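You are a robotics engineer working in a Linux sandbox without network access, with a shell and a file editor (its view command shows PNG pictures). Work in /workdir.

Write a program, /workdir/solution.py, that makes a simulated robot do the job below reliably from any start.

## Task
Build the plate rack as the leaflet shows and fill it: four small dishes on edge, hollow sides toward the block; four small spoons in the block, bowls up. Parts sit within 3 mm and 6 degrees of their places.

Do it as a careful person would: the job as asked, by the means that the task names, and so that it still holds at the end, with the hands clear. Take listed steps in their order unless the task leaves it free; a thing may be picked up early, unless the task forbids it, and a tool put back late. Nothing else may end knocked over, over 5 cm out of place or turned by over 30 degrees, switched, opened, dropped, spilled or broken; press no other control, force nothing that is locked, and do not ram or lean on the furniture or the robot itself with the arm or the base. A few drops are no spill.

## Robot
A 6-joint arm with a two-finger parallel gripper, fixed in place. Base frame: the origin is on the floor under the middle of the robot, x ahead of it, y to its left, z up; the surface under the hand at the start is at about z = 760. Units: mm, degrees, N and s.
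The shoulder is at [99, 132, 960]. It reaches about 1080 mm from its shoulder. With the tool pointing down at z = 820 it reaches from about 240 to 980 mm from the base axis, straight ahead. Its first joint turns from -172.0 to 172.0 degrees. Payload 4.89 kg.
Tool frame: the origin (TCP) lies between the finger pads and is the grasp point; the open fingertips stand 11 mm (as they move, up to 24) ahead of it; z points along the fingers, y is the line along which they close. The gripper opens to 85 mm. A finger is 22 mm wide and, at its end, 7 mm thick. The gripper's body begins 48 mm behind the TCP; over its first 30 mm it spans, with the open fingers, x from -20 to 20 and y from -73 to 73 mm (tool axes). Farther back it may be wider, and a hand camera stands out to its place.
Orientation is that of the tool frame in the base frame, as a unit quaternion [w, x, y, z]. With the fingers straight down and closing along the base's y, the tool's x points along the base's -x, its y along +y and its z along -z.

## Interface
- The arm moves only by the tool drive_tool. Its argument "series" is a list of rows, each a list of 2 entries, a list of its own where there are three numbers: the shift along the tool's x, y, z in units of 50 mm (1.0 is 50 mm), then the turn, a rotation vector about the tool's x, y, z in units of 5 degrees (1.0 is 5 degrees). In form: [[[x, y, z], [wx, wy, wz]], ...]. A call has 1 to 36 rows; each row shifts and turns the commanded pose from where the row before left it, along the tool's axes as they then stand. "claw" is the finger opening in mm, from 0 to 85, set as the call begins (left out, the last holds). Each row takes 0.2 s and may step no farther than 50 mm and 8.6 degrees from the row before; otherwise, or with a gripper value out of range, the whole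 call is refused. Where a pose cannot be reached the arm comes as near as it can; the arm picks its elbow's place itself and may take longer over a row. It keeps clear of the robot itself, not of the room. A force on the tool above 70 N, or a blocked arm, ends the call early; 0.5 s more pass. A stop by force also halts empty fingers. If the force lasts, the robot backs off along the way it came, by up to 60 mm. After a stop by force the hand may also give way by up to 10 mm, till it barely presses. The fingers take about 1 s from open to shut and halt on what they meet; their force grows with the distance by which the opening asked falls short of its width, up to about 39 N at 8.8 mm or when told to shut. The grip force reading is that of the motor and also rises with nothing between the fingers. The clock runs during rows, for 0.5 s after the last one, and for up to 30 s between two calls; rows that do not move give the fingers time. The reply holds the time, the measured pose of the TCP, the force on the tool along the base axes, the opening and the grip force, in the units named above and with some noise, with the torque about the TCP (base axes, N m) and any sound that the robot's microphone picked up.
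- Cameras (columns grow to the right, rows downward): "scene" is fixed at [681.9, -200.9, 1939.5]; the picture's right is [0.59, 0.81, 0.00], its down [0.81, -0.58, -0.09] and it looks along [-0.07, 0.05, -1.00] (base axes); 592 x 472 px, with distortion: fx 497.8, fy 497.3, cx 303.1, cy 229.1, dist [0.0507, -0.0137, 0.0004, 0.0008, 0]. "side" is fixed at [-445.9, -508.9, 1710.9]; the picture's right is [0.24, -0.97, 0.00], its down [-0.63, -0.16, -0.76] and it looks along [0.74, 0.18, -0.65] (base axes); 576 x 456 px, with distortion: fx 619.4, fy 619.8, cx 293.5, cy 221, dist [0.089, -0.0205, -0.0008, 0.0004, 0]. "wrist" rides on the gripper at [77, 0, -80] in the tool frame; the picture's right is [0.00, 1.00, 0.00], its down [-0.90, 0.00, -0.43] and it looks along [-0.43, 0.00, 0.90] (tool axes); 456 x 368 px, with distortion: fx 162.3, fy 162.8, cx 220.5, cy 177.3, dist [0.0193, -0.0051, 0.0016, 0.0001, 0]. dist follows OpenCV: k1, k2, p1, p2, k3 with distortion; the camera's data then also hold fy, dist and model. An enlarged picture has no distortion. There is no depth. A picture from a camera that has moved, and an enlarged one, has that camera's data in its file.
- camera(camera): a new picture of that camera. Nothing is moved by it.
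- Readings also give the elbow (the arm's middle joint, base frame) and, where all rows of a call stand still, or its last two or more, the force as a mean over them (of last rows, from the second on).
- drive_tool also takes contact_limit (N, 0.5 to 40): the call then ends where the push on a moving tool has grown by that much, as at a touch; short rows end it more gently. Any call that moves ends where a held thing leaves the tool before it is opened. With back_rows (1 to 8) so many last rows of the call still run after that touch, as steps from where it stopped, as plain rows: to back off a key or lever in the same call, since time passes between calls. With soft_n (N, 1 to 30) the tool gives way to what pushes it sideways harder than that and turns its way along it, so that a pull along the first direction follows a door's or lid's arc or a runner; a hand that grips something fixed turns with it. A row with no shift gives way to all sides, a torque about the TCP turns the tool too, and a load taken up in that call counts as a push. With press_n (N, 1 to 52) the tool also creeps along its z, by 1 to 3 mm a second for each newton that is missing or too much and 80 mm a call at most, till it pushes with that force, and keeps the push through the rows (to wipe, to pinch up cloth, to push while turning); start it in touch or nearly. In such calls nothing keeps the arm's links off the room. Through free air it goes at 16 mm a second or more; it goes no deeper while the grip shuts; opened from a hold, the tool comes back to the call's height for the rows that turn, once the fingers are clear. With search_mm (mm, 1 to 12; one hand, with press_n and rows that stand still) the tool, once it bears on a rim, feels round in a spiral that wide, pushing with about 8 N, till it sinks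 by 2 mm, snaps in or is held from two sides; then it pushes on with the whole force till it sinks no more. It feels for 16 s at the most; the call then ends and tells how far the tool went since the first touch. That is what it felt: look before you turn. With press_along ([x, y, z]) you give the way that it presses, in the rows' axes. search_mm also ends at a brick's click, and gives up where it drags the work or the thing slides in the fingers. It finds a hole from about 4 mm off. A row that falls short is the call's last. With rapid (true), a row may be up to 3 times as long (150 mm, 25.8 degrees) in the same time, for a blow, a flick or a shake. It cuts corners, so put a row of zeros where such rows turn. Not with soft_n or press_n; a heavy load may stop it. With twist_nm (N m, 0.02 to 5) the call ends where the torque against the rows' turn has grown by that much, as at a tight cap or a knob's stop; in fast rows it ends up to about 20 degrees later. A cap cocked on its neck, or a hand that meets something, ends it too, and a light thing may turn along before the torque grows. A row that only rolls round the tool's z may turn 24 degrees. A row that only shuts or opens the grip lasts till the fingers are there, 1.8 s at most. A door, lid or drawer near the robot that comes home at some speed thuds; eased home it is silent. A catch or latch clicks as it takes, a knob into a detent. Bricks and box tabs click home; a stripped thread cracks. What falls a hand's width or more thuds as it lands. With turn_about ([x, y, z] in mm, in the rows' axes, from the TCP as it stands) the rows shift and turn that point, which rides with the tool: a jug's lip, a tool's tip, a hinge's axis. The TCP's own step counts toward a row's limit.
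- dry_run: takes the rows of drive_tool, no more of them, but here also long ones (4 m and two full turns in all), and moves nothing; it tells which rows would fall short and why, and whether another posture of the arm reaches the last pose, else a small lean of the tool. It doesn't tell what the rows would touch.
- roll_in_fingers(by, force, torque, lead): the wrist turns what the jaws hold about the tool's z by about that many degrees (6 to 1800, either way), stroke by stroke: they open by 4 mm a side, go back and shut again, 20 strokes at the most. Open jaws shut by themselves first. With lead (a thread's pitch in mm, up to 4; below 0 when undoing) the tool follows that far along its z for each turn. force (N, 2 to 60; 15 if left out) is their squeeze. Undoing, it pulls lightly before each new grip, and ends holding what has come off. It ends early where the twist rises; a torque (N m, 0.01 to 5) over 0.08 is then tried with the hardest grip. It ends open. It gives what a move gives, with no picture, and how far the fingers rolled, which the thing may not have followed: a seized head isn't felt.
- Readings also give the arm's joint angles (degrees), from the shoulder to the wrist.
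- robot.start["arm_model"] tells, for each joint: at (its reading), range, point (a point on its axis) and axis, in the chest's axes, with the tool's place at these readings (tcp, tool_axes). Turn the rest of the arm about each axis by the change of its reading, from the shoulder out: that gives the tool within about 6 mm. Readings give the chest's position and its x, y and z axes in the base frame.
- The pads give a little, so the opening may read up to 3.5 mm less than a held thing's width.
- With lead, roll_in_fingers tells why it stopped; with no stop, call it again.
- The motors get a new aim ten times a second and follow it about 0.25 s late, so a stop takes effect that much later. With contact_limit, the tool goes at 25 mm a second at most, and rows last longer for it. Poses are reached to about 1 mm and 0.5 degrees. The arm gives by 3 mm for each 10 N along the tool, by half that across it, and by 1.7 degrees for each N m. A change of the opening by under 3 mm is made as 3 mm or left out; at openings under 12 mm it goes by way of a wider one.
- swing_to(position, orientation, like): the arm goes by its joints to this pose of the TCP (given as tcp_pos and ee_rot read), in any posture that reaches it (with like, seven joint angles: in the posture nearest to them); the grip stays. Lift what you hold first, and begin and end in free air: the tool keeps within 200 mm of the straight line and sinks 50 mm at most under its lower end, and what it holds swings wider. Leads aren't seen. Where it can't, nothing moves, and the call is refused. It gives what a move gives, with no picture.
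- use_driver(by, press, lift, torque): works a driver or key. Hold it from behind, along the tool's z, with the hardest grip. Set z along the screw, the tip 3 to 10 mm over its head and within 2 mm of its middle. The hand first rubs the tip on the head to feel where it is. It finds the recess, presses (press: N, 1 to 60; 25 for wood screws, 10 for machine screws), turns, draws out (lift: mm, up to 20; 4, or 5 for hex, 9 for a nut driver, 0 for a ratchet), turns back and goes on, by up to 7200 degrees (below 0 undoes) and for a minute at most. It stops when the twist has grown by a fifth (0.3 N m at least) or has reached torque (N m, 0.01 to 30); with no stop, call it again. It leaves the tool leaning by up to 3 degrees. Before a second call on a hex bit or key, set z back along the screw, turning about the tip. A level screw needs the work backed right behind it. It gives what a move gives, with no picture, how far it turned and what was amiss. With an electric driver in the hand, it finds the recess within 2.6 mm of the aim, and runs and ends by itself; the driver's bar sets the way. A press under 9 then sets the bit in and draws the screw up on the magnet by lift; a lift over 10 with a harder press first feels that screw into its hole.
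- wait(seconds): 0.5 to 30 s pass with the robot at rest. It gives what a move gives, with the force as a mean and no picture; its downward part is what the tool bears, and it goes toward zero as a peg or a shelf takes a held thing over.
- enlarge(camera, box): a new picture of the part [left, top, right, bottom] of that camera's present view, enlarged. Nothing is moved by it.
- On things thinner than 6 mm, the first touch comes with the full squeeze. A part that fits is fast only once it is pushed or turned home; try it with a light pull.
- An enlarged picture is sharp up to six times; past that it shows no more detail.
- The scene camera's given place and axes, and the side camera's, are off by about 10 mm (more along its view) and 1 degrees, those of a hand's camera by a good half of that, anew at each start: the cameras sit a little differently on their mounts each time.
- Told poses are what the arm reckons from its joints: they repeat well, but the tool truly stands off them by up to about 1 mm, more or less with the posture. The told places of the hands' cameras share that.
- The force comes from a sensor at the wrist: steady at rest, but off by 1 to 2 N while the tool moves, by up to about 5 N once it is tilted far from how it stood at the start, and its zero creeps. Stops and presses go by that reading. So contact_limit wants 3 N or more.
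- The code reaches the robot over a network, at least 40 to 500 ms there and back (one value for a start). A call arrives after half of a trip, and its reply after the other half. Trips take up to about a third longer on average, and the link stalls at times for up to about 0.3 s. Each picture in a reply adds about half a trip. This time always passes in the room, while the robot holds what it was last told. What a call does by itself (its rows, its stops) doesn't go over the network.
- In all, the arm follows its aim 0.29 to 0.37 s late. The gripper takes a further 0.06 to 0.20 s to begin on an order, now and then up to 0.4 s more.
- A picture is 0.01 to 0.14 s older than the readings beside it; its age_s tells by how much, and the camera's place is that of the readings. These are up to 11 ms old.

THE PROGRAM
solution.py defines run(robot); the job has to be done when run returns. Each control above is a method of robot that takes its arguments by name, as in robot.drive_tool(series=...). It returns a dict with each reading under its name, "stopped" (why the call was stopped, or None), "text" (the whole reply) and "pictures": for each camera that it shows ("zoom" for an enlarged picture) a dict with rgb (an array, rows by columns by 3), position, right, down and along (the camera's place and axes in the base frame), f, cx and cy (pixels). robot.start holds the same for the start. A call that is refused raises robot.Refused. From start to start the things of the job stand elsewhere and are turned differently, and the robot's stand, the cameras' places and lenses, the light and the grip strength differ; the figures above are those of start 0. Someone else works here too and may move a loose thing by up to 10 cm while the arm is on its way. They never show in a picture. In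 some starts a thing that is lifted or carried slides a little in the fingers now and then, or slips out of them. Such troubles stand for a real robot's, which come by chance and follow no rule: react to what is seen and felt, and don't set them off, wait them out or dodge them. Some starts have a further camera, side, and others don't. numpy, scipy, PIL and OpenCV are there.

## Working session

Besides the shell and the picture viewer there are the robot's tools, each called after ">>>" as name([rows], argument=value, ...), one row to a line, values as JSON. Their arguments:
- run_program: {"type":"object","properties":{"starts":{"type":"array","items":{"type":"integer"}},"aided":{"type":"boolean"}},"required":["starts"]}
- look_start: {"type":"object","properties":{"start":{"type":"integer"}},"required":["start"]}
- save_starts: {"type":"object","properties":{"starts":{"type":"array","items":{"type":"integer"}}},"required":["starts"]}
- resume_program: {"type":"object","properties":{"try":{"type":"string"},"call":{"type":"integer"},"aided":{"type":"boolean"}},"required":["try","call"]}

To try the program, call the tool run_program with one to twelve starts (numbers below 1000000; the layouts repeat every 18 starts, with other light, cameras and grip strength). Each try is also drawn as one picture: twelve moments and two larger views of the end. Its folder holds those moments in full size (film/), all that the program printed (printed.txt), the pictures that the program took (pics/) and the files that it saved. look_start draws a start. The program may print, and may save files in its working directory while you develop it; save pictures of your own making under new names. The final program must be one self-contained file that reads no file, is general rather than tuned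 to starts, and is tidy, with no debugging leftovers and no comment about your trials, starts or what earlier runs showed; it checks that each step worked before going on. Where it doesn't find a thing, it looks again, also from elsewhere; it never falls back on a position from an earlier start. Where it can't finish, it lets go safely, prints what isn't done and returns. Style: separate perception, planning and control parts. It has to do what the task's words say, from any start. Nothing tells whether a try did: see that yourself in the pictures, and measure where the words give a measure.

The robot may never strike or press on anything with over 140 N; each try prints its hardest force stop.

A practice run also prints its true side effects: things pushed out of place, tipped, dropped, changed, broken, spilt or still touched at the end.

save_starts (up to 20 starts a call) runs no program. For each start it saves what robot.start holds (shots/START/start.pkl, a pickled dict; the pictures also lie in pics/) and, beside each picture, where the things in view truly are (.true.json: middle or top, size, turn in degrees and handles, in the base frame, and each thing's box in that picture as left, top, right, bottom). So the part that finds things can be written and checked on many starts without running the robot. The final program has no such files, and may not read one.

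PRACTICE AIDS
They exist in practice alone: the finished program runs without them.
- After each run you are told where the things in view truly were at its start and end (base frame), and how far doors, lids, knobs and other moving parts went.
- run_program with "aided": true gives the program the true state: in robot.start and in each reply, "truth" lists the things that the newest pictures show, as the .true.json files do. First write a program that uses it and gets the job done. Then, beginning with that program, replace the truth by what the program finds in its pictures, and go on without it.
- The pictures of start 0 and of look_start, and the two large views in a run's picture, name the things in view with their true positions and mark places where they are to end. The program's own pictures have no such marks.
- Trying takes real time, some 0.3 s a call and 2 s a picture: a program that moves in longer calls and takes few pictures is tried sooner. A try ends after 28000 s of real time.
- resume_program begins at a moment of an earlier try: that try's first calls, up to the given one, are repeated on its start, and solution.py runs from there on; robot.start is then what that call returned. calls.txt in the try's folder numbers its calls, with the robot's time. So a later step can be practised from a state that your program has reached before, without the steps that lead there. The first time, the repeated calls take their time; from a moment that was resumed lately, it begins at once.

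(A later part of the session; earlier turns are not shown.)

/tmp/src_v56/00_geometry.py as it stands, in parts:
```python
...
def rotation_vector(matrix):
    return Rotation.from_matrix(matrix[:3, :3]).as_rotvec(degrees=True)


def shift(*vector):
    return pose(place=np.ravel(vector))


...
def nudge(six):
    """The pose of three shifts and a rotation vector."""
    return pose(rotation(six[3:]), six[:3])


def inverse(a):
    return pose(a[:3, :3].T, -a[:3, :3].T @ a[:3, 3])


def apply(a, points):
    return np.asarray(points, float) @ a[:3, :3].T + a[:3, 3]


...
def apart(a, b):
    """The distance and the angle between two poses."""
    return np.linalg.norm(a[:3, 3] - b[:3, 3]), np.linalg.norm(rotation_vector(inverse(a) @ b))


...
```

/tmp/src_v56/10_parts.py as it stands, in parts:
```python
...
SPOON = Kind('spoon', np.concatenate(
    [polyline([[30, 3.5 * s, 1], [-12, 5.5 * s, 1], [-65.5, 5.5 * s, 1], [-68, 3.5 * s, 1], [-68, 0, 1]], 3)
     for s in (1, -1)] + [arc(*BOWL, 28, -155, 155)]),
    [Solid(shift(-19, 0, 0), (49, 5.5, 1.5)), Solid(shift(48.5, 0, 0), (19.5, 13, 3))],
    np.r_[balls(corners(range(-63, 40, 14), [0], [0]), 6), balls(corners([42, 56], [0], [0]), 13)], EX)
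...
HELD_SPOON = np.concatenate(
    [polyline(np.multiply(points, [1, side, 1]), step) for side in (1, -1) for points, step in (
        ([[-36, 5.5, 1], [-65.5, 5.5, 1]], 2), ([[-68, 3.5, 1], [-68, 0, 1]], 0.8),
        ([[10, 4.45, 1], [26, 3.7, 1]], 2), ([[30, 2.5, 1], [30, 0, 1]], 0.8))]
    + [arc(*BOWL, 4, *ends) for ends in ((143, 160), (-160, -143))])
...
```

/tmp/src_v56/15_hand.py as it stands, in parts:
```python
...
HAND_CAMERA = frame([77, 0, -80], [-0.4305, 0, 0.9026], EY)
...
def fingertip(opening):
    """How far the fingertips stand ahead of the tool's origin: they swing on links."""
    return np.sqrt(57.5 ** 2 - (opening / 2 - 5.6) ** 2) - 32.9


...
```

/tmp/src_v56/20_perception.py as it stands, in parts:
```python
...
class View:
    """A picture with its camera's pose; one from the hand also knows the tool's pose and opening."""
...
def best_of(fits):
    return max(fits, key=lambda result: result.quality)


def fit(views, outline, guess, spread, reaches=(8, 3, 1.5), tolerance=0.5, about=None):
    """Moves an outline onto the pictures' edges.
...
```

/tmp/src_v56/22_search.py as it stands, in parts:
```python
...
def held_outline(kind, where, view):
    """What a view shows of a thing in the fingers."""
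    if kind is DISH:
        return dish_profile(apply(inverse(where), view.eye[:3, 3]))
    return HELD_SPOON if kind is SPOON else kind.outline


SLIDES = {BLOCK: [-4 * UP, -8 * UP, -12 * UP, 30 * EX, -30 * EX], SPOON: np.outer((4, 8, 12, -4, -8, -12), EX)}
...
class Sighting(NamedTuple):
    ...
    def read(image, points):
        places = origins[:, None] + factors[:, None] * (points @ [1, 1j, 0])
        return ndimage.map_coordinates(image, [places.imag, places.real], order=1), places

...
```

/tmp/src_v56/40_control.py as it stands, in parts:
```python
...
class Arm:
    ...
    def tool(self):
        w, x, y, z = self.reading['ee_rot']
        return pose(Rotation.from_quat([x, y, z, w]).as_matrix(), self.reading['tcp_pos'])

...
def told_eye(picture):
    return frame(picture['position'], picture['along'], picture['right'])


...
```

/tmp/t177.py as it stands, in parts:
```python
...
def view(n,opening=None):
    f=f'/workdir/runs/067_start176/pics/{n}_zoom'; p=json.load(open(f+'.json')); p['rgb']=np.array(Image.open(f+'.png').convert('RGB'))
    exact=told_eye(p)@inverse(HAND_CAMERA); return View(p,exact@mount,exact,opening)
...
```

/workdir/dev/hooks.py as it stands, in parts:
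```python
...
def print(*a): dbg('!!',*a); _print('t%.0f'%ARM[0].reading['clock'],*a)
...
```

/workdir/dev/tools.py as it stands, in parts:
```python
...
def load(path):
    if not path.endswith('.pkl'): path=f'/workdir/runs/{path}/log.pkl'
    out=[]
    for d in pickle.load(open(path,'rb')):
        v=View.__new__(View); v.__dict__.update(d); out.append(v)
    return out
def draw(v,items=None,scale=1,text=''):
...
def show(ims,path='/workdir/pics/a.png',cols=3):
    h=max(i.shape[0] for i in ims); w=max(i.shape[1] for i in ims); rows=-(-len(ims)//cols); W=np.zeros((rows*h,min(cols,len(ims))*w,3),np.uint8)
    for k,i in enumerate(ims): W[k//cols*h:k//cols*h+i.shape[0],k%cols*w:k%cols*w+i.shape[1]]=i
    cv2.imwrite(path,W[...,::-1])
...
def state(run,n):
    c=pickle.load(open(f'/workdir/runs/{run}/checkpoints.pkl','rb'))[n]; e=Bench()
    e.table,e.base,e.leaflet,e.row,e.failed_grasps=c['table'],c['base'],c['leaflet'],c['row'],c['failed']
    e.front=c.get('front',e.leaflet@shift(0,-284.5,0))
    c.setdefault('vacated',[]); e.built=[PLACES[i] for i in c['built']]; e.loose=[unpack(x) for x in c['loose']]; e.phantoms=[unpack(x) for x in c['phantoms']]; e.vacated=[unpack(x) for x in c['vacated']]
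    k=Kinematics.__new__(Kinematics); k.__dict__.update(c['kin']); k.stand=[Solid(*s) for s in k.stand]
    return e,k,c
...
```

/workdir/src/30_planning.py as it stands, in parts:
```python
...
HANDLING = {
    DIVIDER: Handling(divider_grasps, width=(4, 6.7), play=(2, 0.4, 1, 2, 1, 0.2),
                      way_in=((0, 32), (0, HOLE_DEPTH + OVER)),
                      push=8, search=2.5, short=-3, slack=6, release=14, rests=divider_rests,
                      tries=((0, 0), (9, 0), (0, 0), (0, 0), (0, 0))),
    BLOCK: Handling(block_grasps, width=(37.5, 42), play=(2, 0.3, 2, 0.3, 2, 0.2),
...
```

```bash
cd /workdir; cat src/60_build.py; cat dev/hooks.py | head -70
```

```text
# ----------------------------------------------------------------------------------------
# The job: building
# ----------------------------------------------------------------------------------------

PATIENCE = 14   # how many mishaps in a row are borne


class Builder:
    """Works through the leaflet's steps."""

    def __init__(self, robot):
        self.arm, self.bench = Arm(robot), Bench()
        self.pilot = Pilot(self.arm, self.bench)
        self.scout = Scout(self.pilot)
        self.plan = self.origin = self.spot = None

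    def build(self):
        self.scout.begin()
        mishaps, fewest, upset = 0, len(PLACES), None
        while upset or self.bench.free_places():
            kind = upset or self.bench.next_place().kind
            try:
                if upset:
                    self.recover(kind, give_back=mishaps % 3 == 0)
                else:
                    self.bring(self.bench.next_place())
                upset = None
            except Mishap as mishap:
                print(f'{kind.name.capitalize()}: {mishap}.')
                mishaps, upset = mishaps + 1, kind
                if self.pilot.load:
                    self.spot = self.arm.tool[:3, 3]
                if mishaps > PATIENCE:
                    raise Mishap(f'a {kind.name} could not be set in') from mishap
            if len(self.bench.free_places()) < fewest:
                mishaps, fewest = 0, len(self.bench.free_places())
        self.pilot.rise()

    def bring(self, place):
        """Fills a place; on the way, things may have to be laid down elsewhere."""
        for _ in range(4):
            if not self.pilot.load:
                self.pick(place)
            if self.plan.direct:
                self.deliver(place)
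                return self.release(place)
            self.lay_down()
        raise Mishap('no grasp takes it to its place')

    def holds(self):
        if self.pilot.load is None:
            return False
        least, most = HANDLING[self.pilot.load.kind].width
        return (EMPTY if self.plan.grasp.rough else least) < self.arm.opening < most

    def get_clear(self):
        """Raises the hand; fingers that carry no load are opened first."""
        arm, pilot = self.arm, self.pilot
        arm.rest()
        if arm.opening < EMPTY:
            pilot.load = None
        if not pilot.load and arm.aim[2, 3] < self.bench.table + 300:
            self.let_go(arm.opening + 10)
        pilot.rise()

    def recover(self, kind, give_back):
        """Gets clear, and looks anew at whatever may have changed.  A badly held load is not carried round for that."""
        pilot = self.pilot
        self.get_clear()
        if pilot.load and (give_back or not self.holds() or not (self.plan.grasp.rough or self.scout.measure_load())):
            self.give_back()
        self.scout.find_base()
        if not pilot.load:
            self.bench.admit(self.scout.review(kind))
            self.scout.survey(kind, self.spot)
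            if kind is DIVIDER:
                self.scout.seek_leaning()

    def let_go(self, opening):
        self.arm.grip(min(opening, 85))
        self.pilot.load = None
        self.pilot.withdraw(self.arm.aim @ shift(0, 0, -45))

    def give_back(self):
        """Sets the load down where it was taken, or else on a free spot further along the row."""
        pilot, load, handling = self.pilot, self.pilot.load, HANDLING[self.pilot.load.kind]
        for aside in sorted(range(-240, 241, 30), key=abs):
            tool = shift(aside * self.bench.leaflet[:3, 0]) @ self.origin @ inverse(load.pose)
            bulk = moved_balls(shift(0, 0, 10) @ tool @ load.pose, load.kind.balls)
            free = distances(bulk, self.bench.things()).min() > 0
            if (free or not aside) and pilot.go(shift(0, 0, handling.lift + 40) @ tool):
                self.spot = tool[:3, 3]
                self.arm.creep(shift(0, 0, -20 if aside else 0) @ tool)
                return self.let_go(max(handling.release, self.arm.opening + 8))
        raise Mishap('no way was found to put it back')

    def pick(self, place):
        """Takes a fallen part if the others are too few, else the nearest that can be taken."""
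        bench = self.bench
        self.scout.weed(place.kind)
        things = [thing for thing in bench.loose if thing.kind is place.kind]
        enough = sum(not thing.fallen for thing in things) >= len(bench.free_places(place.kind))

        def rank(thing):
            order = -thing.quality if thing.fallen else apart(thing.pose, bench.base)[0]
            return bench.troubles(thing), thing.fallen == enough, order

        for thing in sorted(things, key=rank):
            if thing in bench.loose and self.scout.inspect(thing):
                plans = GraspPlanner(self.pilot.kinematics, bench, thing).plans(place)
                if self.make_room(thing, place, plans[0].merit if plans else -np.inf) or self.take_by(thing, plans):
                    return
                if thing.overturned and self.draw_out(thing):
                    if self.take_by(thing, GraspPlanner(self.pilot.kinematics, bench, thing).plans(place)):
                        return
            elif bench.lacks(place.kind):
                self.spot = thing.pose[:3, 3]
                raise Mishap('one is not where it was seen')
        raise Mishap('none can be taken')

    def draw_out(self, dish, opening=20):
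        """Draws an overturned dish to where a finger can get under its brim; tells whether there was a way."""
        arm = self.arm
        for tool, motions in itertools.islice(GraspPlanner(self.pilot.kinematics, self.bench, dish).drags(opening), 8):
            if self.pilot.go(shift(0, 0, 25) @ tool, opening):
                self.bench.failed_grasps.append(tool)
                if arm.creep(shift(0, 0, -8) @ tool, push=4):
                    raise Mishap('it is no longer where it was seen')
                arm.wipe([arm.aim] * 5 + [motion @ arm.aim for motion in motions], 7)
                self.pilot.rise()
                dish.pose = motions[-1] @ dish.pose
                self.spot = dish.pose[:3, 3]
                if not self.scout.inspect(dish):
                    raise Mishap('it did not follow the fingers')
                return True
        return False

    def make_room(self, thing, place, merit):
        """Takes the block away from where it was laid out, if it hems in a fallen thing; tells whether it did."""
        bench, kinematics = self.bench, self.pilot.kinematics
        blocks = [other for other in bench.loose if other.kind is BLOCK and other is not thing and not other.fallen]
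        if not blocks or not thing.fallen or merit > -12:
            return False
        plans = GraspPlanner(kinematics, bench, thing, blocks[0]).plans(place)
        return bool(plans) and plans[0].merit > merit + 10 and self.scout.inspect(blocks[0]) \
            and self.take_by(blocks[0], GraspPlanner(kinematics, bench, blocks[0]).asides())

    def take_by(self, thing, plans):
        """Takes a thing by the first plan to which there is a route, at best one whose goal is surely in reach.

        Tells whether there was one.
        """
        base, plans = self.bench.base, plans[:8]
        sure = (plan for plan in plans if self.pilot.reaches(base @ plan.goal @ inverse(plan.grasp.held)))
        for plan in itertools.chain(sure, plans):
            if self.pilot.go(thing.pose @ plan.grasp.tool @ shift(0, 0, -40), plan.grasp.opening):
                self.take(thing, plan)
                return True
        return False

    def take(self, thing, plan):
        arm, bench, handling, grasp = self.arm, self.bench, HANDLING[thing.kind], plan.grasp
        tool, self.spot = thing.pose @ grasp.tool, thing.pose[:3, 3]
        bench.failed_grasps.append(tool)
        self.scout.confirm(thing)
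        near = tool @ shift(0, 0, -fingertip(grasp.opening) - 4)
        arm.move(near, 8)
        arm.settle(near, [[0, 0, fingertip(grasp.opening)]])
        if not arm.creep(tool, grasp.slack):
            raise Mishap('the fingers met something beside it')
        held = shift((inverse(arm.tool) @ tool)[:3, 3] * [1, 0, 1]) @ grasp.held
        self.plan, self.origin = plan, arm.tool @ held
        bench.loose.remove(thing)
        if not thing.fallen:
            bench.vacated.append(thing)
        for nip in grasp.nips:
            arm.grip(nip)
            if arm.reading['grip_force'] < 12:
                break
            self.hoist([shift(0, 0, 15)])
        arm.grip(0)
        if not self.hoist(plan.way_up):
            raise Mishap('it does not come up')
        self.pilot.load = Thing(thing.kind, held)
        arm.move(shift(0, 0, handling.lift - 25) @ arm.aim, 15)
        if not self.holds():
            raise Mishap('it is not in the fingers as it should be')
        if not grasp.rough:
            self.scout.check_load()
        bench.failed_grasps.pop()

    def hoist(self, motions):
        arm = self.arm
        return arm.follow(lines([arm.aim] + [motion @ arm.aim for motion in motions], 5, 3), contact_limit=12)

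    def lay_down(self):
        """Lays the load on its rest."""
        load, rest = self.pilot.load, self.bench.base @ self.plan.goal
        for _ in range(2):
            if not self.pilot.go(shift(0, 0, 28) @ rest @ inverse(load.pose)):
                raise Mishap('no way was found to lay it down')
            if not self.plan.grasp.rough:
                self.scout.check_load()
        self.arm.creep(shift(0, 0, -3) @ rest @ inverse(load.pose), push=4)
        self.let_go(self.plan.grasp.opening)
        self.bench.loose.append(Thing(load.kind, rest, FALLEN[load.kind], SURE))

    def deliver(self, place):
        arm, load, handling, base = self.arm, self.pilot.load, HANDLING[place.kind], self.bench.base

        def carrying(along, up, across=0.0):
            return base @ shift(along, across, up) @ self.plan.goal @ inverse(load.pose)

        if not self.pilot.go(carrying(*handling.way_in[0])):
            raise Mishap('no way was found to carry it')
        if place.kind is SPOON:
            base = self.scout.sight_slots()
        else:
            self.scout.follow_base(3 if place.kind is DISH else 0)
            base = self.bench.base
        self.scout.check_load()
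        if Planner(self.pilot.kinematics, self.bench.solids()).clearance(carrying(0, 0)) < -15:
            raise Mishap('it sits too far off in the fingers')
        *approach, (ahead, high), (_, low) = handling.way_in
        for step in approach:
            self.edge_in(carrying(*step))
        for along, across in handling.tries:
            self.edge_in(carrying(ahead + along, high, across))
            sunk = self.lower(carrying(along, low, across), carrying(along, handling.short, across), along < 5)
            if sunk and self.scout.load_stays(place):
                return
            arm.move(shift(0, 0, carrying(0, high)[2, 3] - arm.aim[2, 3]) @ arm.aim, 6)
            if handling.search:
                self.scout.follow_base()
                base = self.bench.base
            self.scout.check_load()
        raise Mishap('it does not go in')

    def edge_in(self, goal):
        if not self.arm.creep(goal, 4):
            raise Mishap('it met something on its way in')

    def lower(self, over, goal, on_seat):
        """Feels the load down; tells whether it went into its seat.  One that touches early has slid in the fingers."""
        arm, load, handling = self.arm, self.pilot.load, HANDLING[self.pilot.load.kind]
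        arm.creep(over)
        if arm.tool[2, 3] < over[2, 3] + 2:
            hull = load.kind.hull(load.pose)
            arm.settle(over, hull[np.argsort(apply(over, hull)[:, 2])[:4]])
            sunk = arm.creep(goal, handling.slack, handling.push)
            if not sunk and on_seat and handling.search and self.holds():
                arm.search(handling.search, handling.push)
        if arm.opening < handling.width[0]:
            raise Mishap('it has left the fingers')
        early, down = arm.tool[2, 3] - over[2, 3] + OVER, downhill(arm.tool)
        if early > 20:
            raise Mishap('it met something on its way in')
        if early > 2 and down[2] < -0.3:
            load.pose = inverse(arm.tool) @ shift(min(early / -down[2], 15) * down) @ arm.tool @ load.pose
        return on_seat and apart(arm.tool, goal)[0] < handling.slack

    def release(self, place):
        bench = self.bench
        self.let_go(HANDLING[place.kind].release)
        bench.built.append(place)
        self.spot = (bench.base @ place.pose)[:3, 3]
        if HANDLING[place.kind].search:
            self.scout.follow_base()
        filled = len(bench.built)
        self.scout.review(place.kind)
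        if len(bench.built) < filled:
            raise Mishap('one is not in its place')
        if not bench.free_places(place.kind):
            bench.loose = [thing for thing in bench.loose if thing.kind is not place.kind]

    def give_up(self):
        """Sets down what is held, where it was taken or else right here, and takes the hand clear."""
        arm, pilot = self.arm, self.pilot
        with suppress(Mishap):
            self.get_clear()
            if pilot.load:
                self.give_back()
        with suppress(Mishap):
            if pilot.load:
                arm.creep(shift(0, 0, self.bench.table + 25 - arm.aim[2, 3]) @ arm.aim, push=4)
                self.let_go(arm.opening + 10)
            pilot.rise()


def run(robot):
    builder = Builder(robot)
    try:
        builder.build()
    except Mishap as mishap:
        builder.give_up()
        left = Counter(place.kind.name for place in builder.bench.free_places())
        missing = ', '.join(f'{count} x {name}' for name, count in left.items()) or 'nothing'
        print(f'Not done, since {mishap}. Not on the rack: {missing}.')


import pickle,sys,time,random,base64,zlib
np.set_printoptions(precision=2,suppress=True,linewidth=170)
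U=unit([-1,-1,0]); V=unit([1,-1,0])
STUCK=[]; LOG=[]; DBG=[]; ARM=[None]; CALLS=[0]; CHECKPOINTS=[]; RESUME=None
DROPS={}; DROP=[None]; RNG=random.Random(); ONLY=None; EXTRA=None
KINDS={k.name:k for k in (BASE,LEAFLET,DIVIDER,BLOCK,DISH,SPOON)}; ALL=list(PLACES); SKIP=False; TRUTH={}
def dbg(*a): DBG.append('t%.0f '%(ARM[0].reading['clock'] if ARM[0] else 0)+' '.join(str(x) for x in a))
class Counting:
    def __init__(s,r): s.r=r
    def __getattr__(s,n):
        x=getattr(s.r,n)
        if n in('start','Refused'): return x
        def f(*a,**k):
            CALLS[0]+=1; r=x(*a,**k)
            if n=='enlarge':
                for t in r.get('truth') or []: TRUTH[(t['name'],*(int(c//6) for c in t['centre']))]=t
            return r
        return f
_look=Camera.look
def look(self,points):
    v=_look(self,points); v.clock=self.arm.reading['clock']; v.fits=[]; v.index=len(LOG); v.caller=sys._getframe(1).f_code.co_name; v.caller=sys._getframe(2).f_code.co_name.replace('measure_load','check_load') if v.caller=='view_load' else v.caller; LOG.append(v)
    if len(LOG)>25: LOG[-25].__dict__.pop('slopes',None)
    return v
Camera.look=look
_init=Arm.__init__
def init(self,robot): _init(self,robot); ARM[0]=self
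Arm.__init__=init
NAMES={id(k.outline):k.name for k in KINDS.values()}
_fit=fit
def fit(views,outline,guess,*a,**k):
    r=_fit(views,outline,guess,*a,**k); who=sys._getframe(1).f_code.co_name
    if who=='<genexpr>': who='confirm' if sys._getframe(2).f_code.co_name=='confirm' else 'inspect'
    if who=='measure': who='inspect'
    elif who=='inspect': who='attempt'
    if who not in('find_front','<listcomp>','examine','attempt','fit_standing','inspect','fit_leaning'):
        for v in views:
            if hasattr(v,'fits') and len(v.fits)<40: v.fits.append((outline,r.pose,r.quality))
        E=inverse(guess)@r.pose
        dbg('  fit',who,NAMES.get(id(outline),len(outline)),[getattr(v,'index','') for v in views],'q%.2f n%d'%(r.quality,r.shown),E[:3,3],rotation_vector(E),*((r.pose[:3,3].round(),'tilt %.0f'%angle_between(r.pose[:3,2],UP)) if who=='inspect' else ()))
    return r
_stock=Scout.take_stock
def take_stock(self,*a):
    t=time.process_time(); _stock(self,*a)
    for v in LOG: v.__dict__.pop('slopes',None)
    dbg('  stock %.0fs'%(time.process_time()-t),' '.join('%s%s %.2f(%d,%d,%d)'%(x.kind.name[:3],'' if x.lie is LAID_OUT.get(x.kind) else '*',x.quality,*x.pose[:3,3]) for x in self.bench.loose))
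Scout.take_stock=take_stock
_cal=calibrate
def calibrate(s,b):
    r=_cal(s,b); E=inverse(HAND_CAMERA)@r[0]; dbg('calibrated',[len(x[2]) for x in s],E[:3,3],rotation_vector(E),'base',r[1][:3,3],'%.2f'%bearing(r[1][:3,0]),'err %.2f'%r[2]); return r
def say(a,t=''):
    r=a.reading; dbg(t,np.array(r['tcp_pos']),'F',r.get('mean force',r['wrist_force']),'w',r['width'],'g',r['grip_force'],('force' if 'as much as was asked' in (r['stopped'] or '') else (r['stopped'] or '')[:50]),r.get('sound',''))
_follow=Arm.follow
def follow(self,poses,**k):
    if DROP[0] is not None and len(poses)>1 and 'search_mm' not in k and 'claw' not in k:
        lengths=np.cumsum([sum(apart(a,b)) for a,b in zip([self.aim]+poses,poses)]); n=int(np.searchsorted(lengths,DROP[0])); DROP[0]-=lengths[-1]
        if DROP[0]<0:
            DROP[0]=None; _follow(self,poses[:n],**k); p=self.aim[:3,3].round()
            _follow(self,poses[n:n+4],claw=min(self.opening+9,85)); _follow(self,[self.aim],claw=0); _follow(self,[self.aim])
            self.reading['stopped']='the held thing left the tool (made)'; self.aim=self.tool; print('DROP made at',p); return False
    r=_follow(self,poses,**k)
    if (not r and ('contact_limit' not in k or 'left' in self.reading['stopped']) and 'search_mm' not in k) or self.reading.get('sound'): say(self,'  stop '+str(k))
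    return r
Arm.follow=follow
_cf=Arm.can_follow
def can_follow(self,poses):
    r=_cf(self,poses)
    if not r: dbg('dry run refused',poses[-1][:3,3])
    return r
```

```bash
cd /workdir; ls runs | awk -F_ '{print $1}' | sort -u | tail -20 | tr '\n' ' '; ls runs/*/log.pkl | awk -F/ '{print $2}' | tail -60 | tr '\n' ' '; nproc
```

```text
054 057 059 063 064 065 066 067 068 made114 057_start123 057_start124 057_start125 057_start126 057_start127 057_start128 057_start129 057_start130 057_start131 057_start132 057_start133 057_start134 059_start135 059_start136 059_start137 059_start138 059_start139 059_start140 059_start141 059_start142 059_start143 059_start144 059_start145 059_start146 065_start159 065_start162 065_start166 065_start168 066_start159 066_start162 066_start163 066_start166 066_start168 066_start170 068_start172 068_start175 068_start176 2
```

```bash
cd /workdir; grep -n "def measure_load" -A42 src/50_scout.py; grep -n "SPOON: Handling\|SPOON:" src/30_planning.py | head; sed -n 70,140p dev/hooks.py | grep -n "held\|load"
```

```text
211:    def measure_load(self):
212-        """Measures how the load sits in the fingers; tells whether it is seen there."""
213-        load, view = self.pilot.load, self.view_load()
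214-        result = fit_held(view, load.kind, view.tool @ load.pose, HANDLING[load.kind].play)
215-        seen = result.quality > 0.3 and self.arm.opening > EMPTY
216-        if seen:
217-            load.pose, load.quality = inverse(view.tool) @ result.pose, result.quality
218-        return seen
219-
220-    def check_load(self):
221-        if not self.measure_load():
222-            raise Mishap('it is not seen to sit well in the fingers')
223-
224-    def load_stays(self, place):
225-        """Tells whether the load, sunk into its place, still sits in the fingers as it did."""
226-        if place.kind is DISH:
227-            return True
228-        load, view = self.pilot.load, self.view_load()
229-        where = view.tool @ load.pose
230-        rows = above(self.bench.base[2, 3] + place.sunk, where, held_outline(load.kind, where, view))
231-        return fit([view], rows, where, (2, 1, 1, 2, 2, 1), (5, 2), 0.7).quality > 0.7 * min(load.quality, 0.65)
232-
233-    def view_from(self, azimuth, points):
234-        """A slanting picture of the points, or None if the arm can't get there."""
235-        tools = self.pilot.planner.vantages(self.camera.mount, points.mean(0), 290, azimuth, self.pilot.extras())
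236-        return self.camera.look(points) if any(map(self.pilot.go, itertools.islice(tools, 6))) else None
237-
238-    def side_views(self, kind, poses, across, asides):
239-        """Slanting pictures of a row of things, so far aside from the way that crosses it toward the robot."""
240-        points = np.concatenate([kind.hull(where, 15) for where in poses])
241-        front = bearing(across * np.sign((self.pilot.kinematics.foot - points.mean(0)) @ across))
242-        return [view for view in (self.view_from(front + aside, points) for aside in asides) if view]
243-
244-    def review(self, kind):
245-        """Looks at the rack from two sides, and from others while a part is missed.
246-
247-        The places for that kind which are no longer filled become free; what has fallen into free ones is returned.
248-        """
249-        bench, places = self.bench, [place for place in PLACES if place.kind is kind]
250-        seen, looked = {}, False
251-        for asides in SLANTS:
252-            views = self.side_views(kind, [bench.base @ place.pose for place in places], bench.base[:3, 1], asides)
253-            for place in places if views else []:
404:    SPOON: Handling(spoon_grasps, width=(8.5, 12.5), play=(2, 0.3, 0.3, 0.5, 2, 0.5),
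6:    if not r: dbg('no route',sys._getframe(1).f_code.co_name,goal[:3,3],'%.0f %.0f'%(self.planner.clearance(self.arm.aim,self.extras()),self.planner.clearance(goal,self.extras()))); STUCK.append(([tuple(x) for x in self.bench.solids()],self.arm.aim,goal,self.extras(*a),self.load and (self.load.kind.name,self.load.pose)))
32:        phantoms=[pack(t) for t in e.phantoms],failed=list(e.failed_grasps),load=b.pilot.load and pack(b.pilot.load),origin=b.origin,spot=b.spot,plan=b.plan and (b.plan.merit,tuple(b.plan.grasp),*b.plan[2:])))
49:    b.scout.camera.mount=c['mount']; b.pilot.load=c['load'] and unpack(c['load']); b.origin=c['origin']; b.spot=c['spot']; b.plan=c['plan'] and Plan(c['plan'][0],Grasp(*c['plan'][1]),*c['plan'][2:])
54:        c=pickle.loads(zlib.decompress(base64.b64decode(RESUME))); CALLS[0]=c['call']
71:                    print('SKIP',m); self.give_up(); self.pilot.load=None; PLACES.remove(self.bench.next_place()); Scout.begin=lambda self:None
```

```bash
cd /workdir; cat > /tmp/t178.py <<'EOF'
exec(open('/workdir/dev/tools.py').read().split("if __name__")[0])
old=fit_held
def new(view, kind, where, play):
    pads = apply(inverse(where) @ view.tool, [[0, 0, fingertip(0) - 6]])
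    about, play = where @ shift(kind.outline[cdist(pads, kind.outline[:, :3]).argmin(), :3]), np.array(play)
    def attempt(slip, spread=play, reaches=(8, 3, 1.5)):
        guess = about @ nudge(slip) @ inverse(about) @ where
        result = fit([view], held_outline(kind, guess, view), guess, spread, reaches, about=about)
        return result
    def improved(best, others, margin):
        others = [other._replace(quality=other.quality * np.sqrt(min(other.shown / max(best.shown, 1), 1))) for other in others]
        return best_of([best] + [other for other in others if other.quality > max(best.quality + margin, 0.4)])
    slips=[np.r_[s,0,0,0] for s in SLIDES[kind]]+[np.r_[0,0,0,0,d,0] for d in (4,8,12,-4,-8,-12)]
    best = improved(attempt(np.zeros(6)), (attempt(s) for s in slips), 0.1)
    for turns, looseness, reaches in ((range(-16, 17, 4), 1, (8, 3, 1.5)), (range(-48, 49, 12), 3, (20, 8, 3, 1.5))):
        if best.quality < 0.45:
            spread = play * np.where(play > 0.6, looseness, 1)
            slips = [np.eye(6)[axis] * degrees for axis in (3, 4, 5) if play[axis] > 1.5 for degrees in turns]
            best = improved(best, (attempt(slip, spread, reaches) for slip in slips), 0.15)
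    return best
runs=sorted(p.split('/')[-2] for p in glob.glob('/workdir/runs/*/log.pkl') if p.split('/')[-2][:3] in ('057','059','066','068'))
runs=runs[int(sys.argv[1])::2]
tot=ch=0; t0=time.time()
for run in runs:
    L=load(run); prev=None; last=-99
    for v in L:
        if getattr(v,'caller','')!='check_load': continue
        f=[x for x in v.fits if x[0].shape==HELD_SPOON.shape and np.allclose(x[0],HELD_SPOON)]
        if not f: prev=None; continue
        held=inverse(v.tool)@f[0][1]
        start=prev if prev is not None and v.index-last<6 and apart(prev,held)[0]<15 else held
        a=old(v,SPOON,v.tool@start,HANDLING[SPOON].play); b=new(v,SPOON,v.tool@start,HANDLING[SPOON].play)
        tot+=1; E=inverse(a.pose)@b.pose
        if np.abs(rotation_vector(E)).max()>0.3 or np.abs(E[:3,3]).max()>0.3:
            ch+=1; print(run,v.index,'old %.2f new %.2f'%(a.quality,b.quality),E[:3,3],rotation_vector(E),flush=True)
        prev=held; last=v.index
print('views',tot,'changed',ch,'time %.0f'%(time.time()-t0))
EOF
export OMP_NUM_THREADS=1 OPENBLAS_NUM_THREADS=1
timeout 400 python /tmp/t178.py 0 > /tmp/o0.txt 2>&1 & timeout 400 python /tmp/t178.py 1 > /tmp/o1.txt 2>&1; wait; cat /tmp/o0.txt /tmp/o1.txt
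```

```text
057_start131 172 old 0.59 new 0.71 [ 0.14 -0.18 -1.9 ] [-0.02  8.09  0.02]
views 113 changed 1 time 37
views 112 changed 0 time 37
```

```bash
cd /workdir; cat > /tmp/t179.py <<'EOF'
exec(open('/tmp/t178.py').read().split("runs=sorted")[0])
from PIL import Image
L=load('057_start131'); ims=[]
for v in L[168:178]:
    f=[x for x in v.fits if x[0].shape==HELD_SPOON.shape and np.allclose(x[0],HELD_SPOON)]
    print(v.index,v.caller,len(f),[('%.2f'%x[2], rotation_vector(inverse(v.tool)@x[1]), (inverse(v.tool)@x[1])[:3,3]) for x in f])
v=L[172]; f=[x for x in v.fits if x[0].shape==HELD_SPOON.shape]
prev=[w for w in L[:172] if getattr(w,'caller','')=='check_load'][-1]; pf=[x for x in prev.fits if x[0].shape==HELD_SPOON.shape]
start=inverse(prev.tool)@pf[0][1] if 172-prev.index<6 else inverse(v.tool)@f[0][1]
for g in (old,new):
    r=g(v,SPOON,v.tool@start,HANDLING[SPOON].play); ims.append(draw(v,[(HELD_SPOON,r.pose)],1.4,'%.2f'%r.quality))
e,k,c=state('068_start176',10); mount=c['mount']
def view(n,opening=None):
    f=f'/workdir/runs/067_start176/pics/{n}_zoom'; p=json.load(open(f+'.json')); p['rgb']=np.array(Image.open(f+'.png').convert('RGB'))
    exact=told_eye(p)@inverse(HAND_CAMERA); return View(p,exact@mount,exact,opening)
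L=load('068_start176'); held0=inverse(L[135].tool)@L[135].fits[0][1]
for n in (835,841,884,890,964,971,985,1055,1112,1151,1202,1208,1221,1261,1355):
    v=view(n); a,b=[g(v,SPOON,v.tool@held0,HANDLING[SPOON].play) for g in (old,new)]
    print(n,'%.2f %.2f'%(a.quality,b.quality),rotation_vector(inverse(v.tool@held0)@a.pose),rotation_vector(inverse(v.tool@held0)@b.pose))
    if n==971: ims+=[draw(v,[(HELD_SPOON,r.pose)],1.4,'%.2f'%r.quality) for r in (a,b)]
show(ims,cols=2)
EOF
python /tmp/t179.py
```

```text
168 views_of 0 []
169 confirm 0 []
170 check_load 1 [('0.81', array([ -0.55, 130.01,  -0.25]), array([-13.19,   0.13,  10.65]))]
171 sight_slots 0 []
172 check_load 1 [('0.59', array([ -0.77, 129.45,  -0.32]), array([-13.16,   0.13,  10.56]))]
173 load_stays 0 []
174 view_from 0 []
175 view_from 0 []
176 views_of 0 []
177 views_of 0 []
835 0.85 0.85 [-0.01 -0.49 -0.34] [-0.01 -0.49 -0.34]
841 0.68 0.68 [-0.   -1.32 -0.15] [-0.   -1.32 -0.15]
884 0.85 0.85 [ 0.03  2.92 -0.05] [ 0.03  2.92 -0.05]
890 0.57 0.68 [-0.01 -0.31 -0.85] [-0.01  3.55  0.14]
964 0.60 0.84 [ 0.01  0.69 -0.12] [ 0.02 10.39  0.17]
971 0.60 0.73 [-0.01 -0.11 -0.01] [0.01 9.98 0.08]
985 0.61 0.72 [-0.01 -0.28 -0.05] [ 0.02 10.26  0.13]
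1055 0.66 0.66 [-0.01  0.58 -0.82] [-0.01  0.58 -0.82]
1112 0.59 0.68 [-0.01  0.48 -0.89] [-0.07  7.63 -0.78]
1151 0.59 0.74 [-0.01  0.61  0.04] [-0.08  7.12 -0.75]
1202 0.57 0.79 [ 0.01  0.94 -0.4 ] [-0.03 10.1  -0.17]
1208 0.51 0.73 [-0.01 -0.09  0.27] [-0.01 10.28  0.1 ]
1221 0.58 0.72 [-0.01 -0.11 -1.19] [-0.01  6.6  -0.84]
1261 0.58 0.75 [-0.01  0.07 -0.89] [-0.09  9.68 -0.7 ]
1355 0.60 0.80 [-0.02  0.   -0.88] [-0.06  8.73 -0.93]
```

View /workdir/pics/a.png

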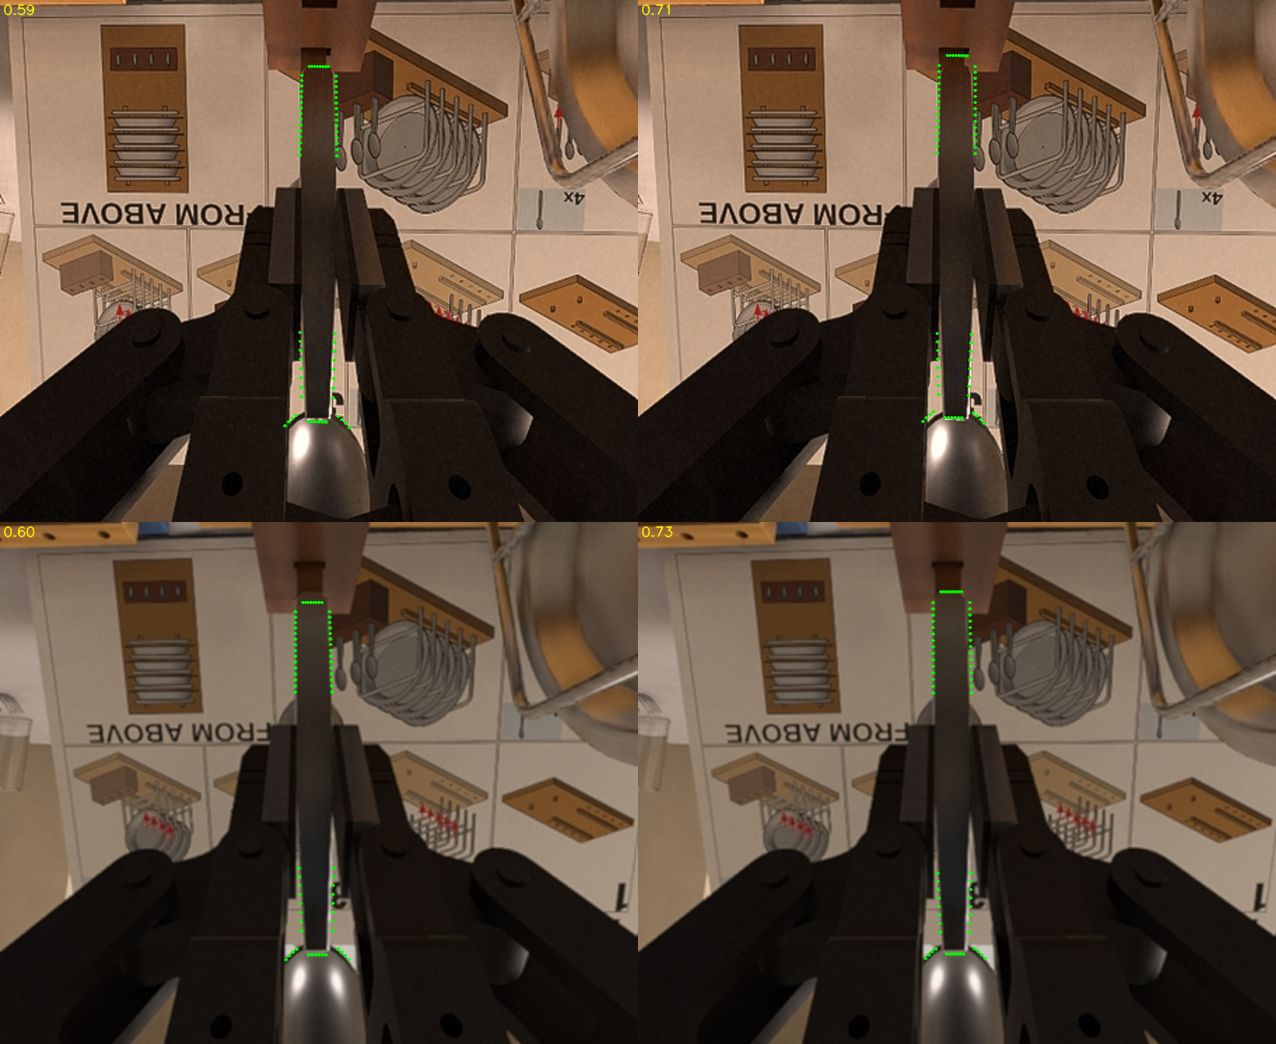

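```bash
cd /workdir; python - <<'EOF'
p='src/22_search.py'; s=open(p).read()
old='''    for turns, looseness, reaches in ((range(-16, 17, 4), 1, (8, 3, 1.5)), (range(-48, 49, 12), 3, (20, 8, 3, 1.5))):
        if best.quality < 0.45:
'''
new='''    near = 0.65 if kind is SPOON else 0.45, range(-16, 17, 4), 1, (8, 3, 1.5)
    for enough, turns, looseness, reaches in (near, (0.45, range(-48, 49, 12), 3, (20, 8, 3, 1.5))):
        if best.quality < enough:
'''
assert old in s; open(p,'w').write(s.replace(old,new))
t=open('/tmp/t178.py').read()
t=t.replace("old=fit_held\n","newest=fit_held\nimport re\nsrc=open('/tmp/src_v56/22_search.py').read(); i=src.index('def fit_held'); exec(src[i:src.index('STANDING =')]); old=fit_held\n").replace("runs=sorted(p","new=newest\nruns=sorted(p")
open('/tmp/t178.py','w').write(t)
EOF
export OMP_NUM_THREADS=1 OPENBLAS_NUM_THREADS=1
timeout 400 python /tmp/t178.py 0 > /tmp/o0.txt 2>&1 & timeout 400 python /tmp/t178.py 1 > /tmp/o1.txt 2>&1; wait; cat /tmp/o0.txt /tmp/o1.txt; python /tmp/t179.py | tail -15
```

```text
views 113 changed 0 time 29
views 112 changed 0 time 30
835 0.85 0.85 [-0.01 -0.49 -0.34] [-0.01 -0.49 -0.34]
841 0.68 0.68 [-0.   -1.32 -0.15] [-0.   -1.32 -0.15]
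884 0.85 0.85 [ 0.03  2.92 -0.05] [ 0.03  2.92 -0.05]
890 0.57 0.57 [-0.01 -0.31 -0.85] [-0.01 -0.31 -0.85]
964 0.60 0.84 [ 0.01  0.69 -0.12] [ 0.02 10.39  0.17]
971 0.60 0.60 [-0.01 -0.11 -0.01] [-0.01 -0.11 -0.01]
985 0.61 0.61 [-0.01 -0.28 -0.05] [-0.01 -0.28 -0.05]
1055 0.66 0.66 [-0.01  0.58 -0.82] [-0.01  0.58 -0.82]
1112 0.59 0.59 [-0.01  0.48 -0.89] [-0.01  0.48 -0.89]
1151 0.59 0.74 [-0.01  0.61  0.04] [-0.08  7.12 -0.75]
1202 0.57 0.81 [ 0.01  0.94 -0.4 ] [-0.02 13.11 -0.05]
1208 0.51 0.74 [-0.01 -0.09  0.27] [ 0.02 13.64  0.08]
1221 0.58 0.58 [-0.01 -0.11 -1.19] [-0.01 -0.11 -1.19]
1261 0.58 0.75 [-0.01  0.07 -0.89] [-0.09  9.68 -0.7 ]
1355 0.60 0.80 [-0.02  0.   -0.88] [-0.06  8.73 -0.93]
```

```bash
cd /workdir; cat src/[0-9]*.py > solution.py; python -c "
import ast;s=open('solution.py').read();ast.parse(s);print(max(map(len,s.splitlines())),len(s.splitlines()))"; grep -n "open(\|pickle\|truth\|dbg\|TODO\|np.load\|imwrite" solution.py; diff solution.py /tmp/final_v56.py; cp solution.py /tmp/final_v57.py; rm -rf /tmp/src_v57; cp -r src /tmp/src_v57
```

```text
120 2101
764,766c764,765
<     near = 0.65 if kind is SPOON else 0.45, range(-16, 17, 4), 1, (8, 3, 1.5)
<     for enough, turns, looseness, reaches in (near, (0.45, range(-48, 49, 12), 3, (20, 8, 3, 1.5))):
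<         if best.quality < enough:
---
>     for turns, looseness, reaches in ((range(-16, 17, 4), 1, (8, 3, 1.5)), (range(-48, 49, 12), 3, (20, 8, 3, 1.5))):
>         if best.quality < 0.45:
```

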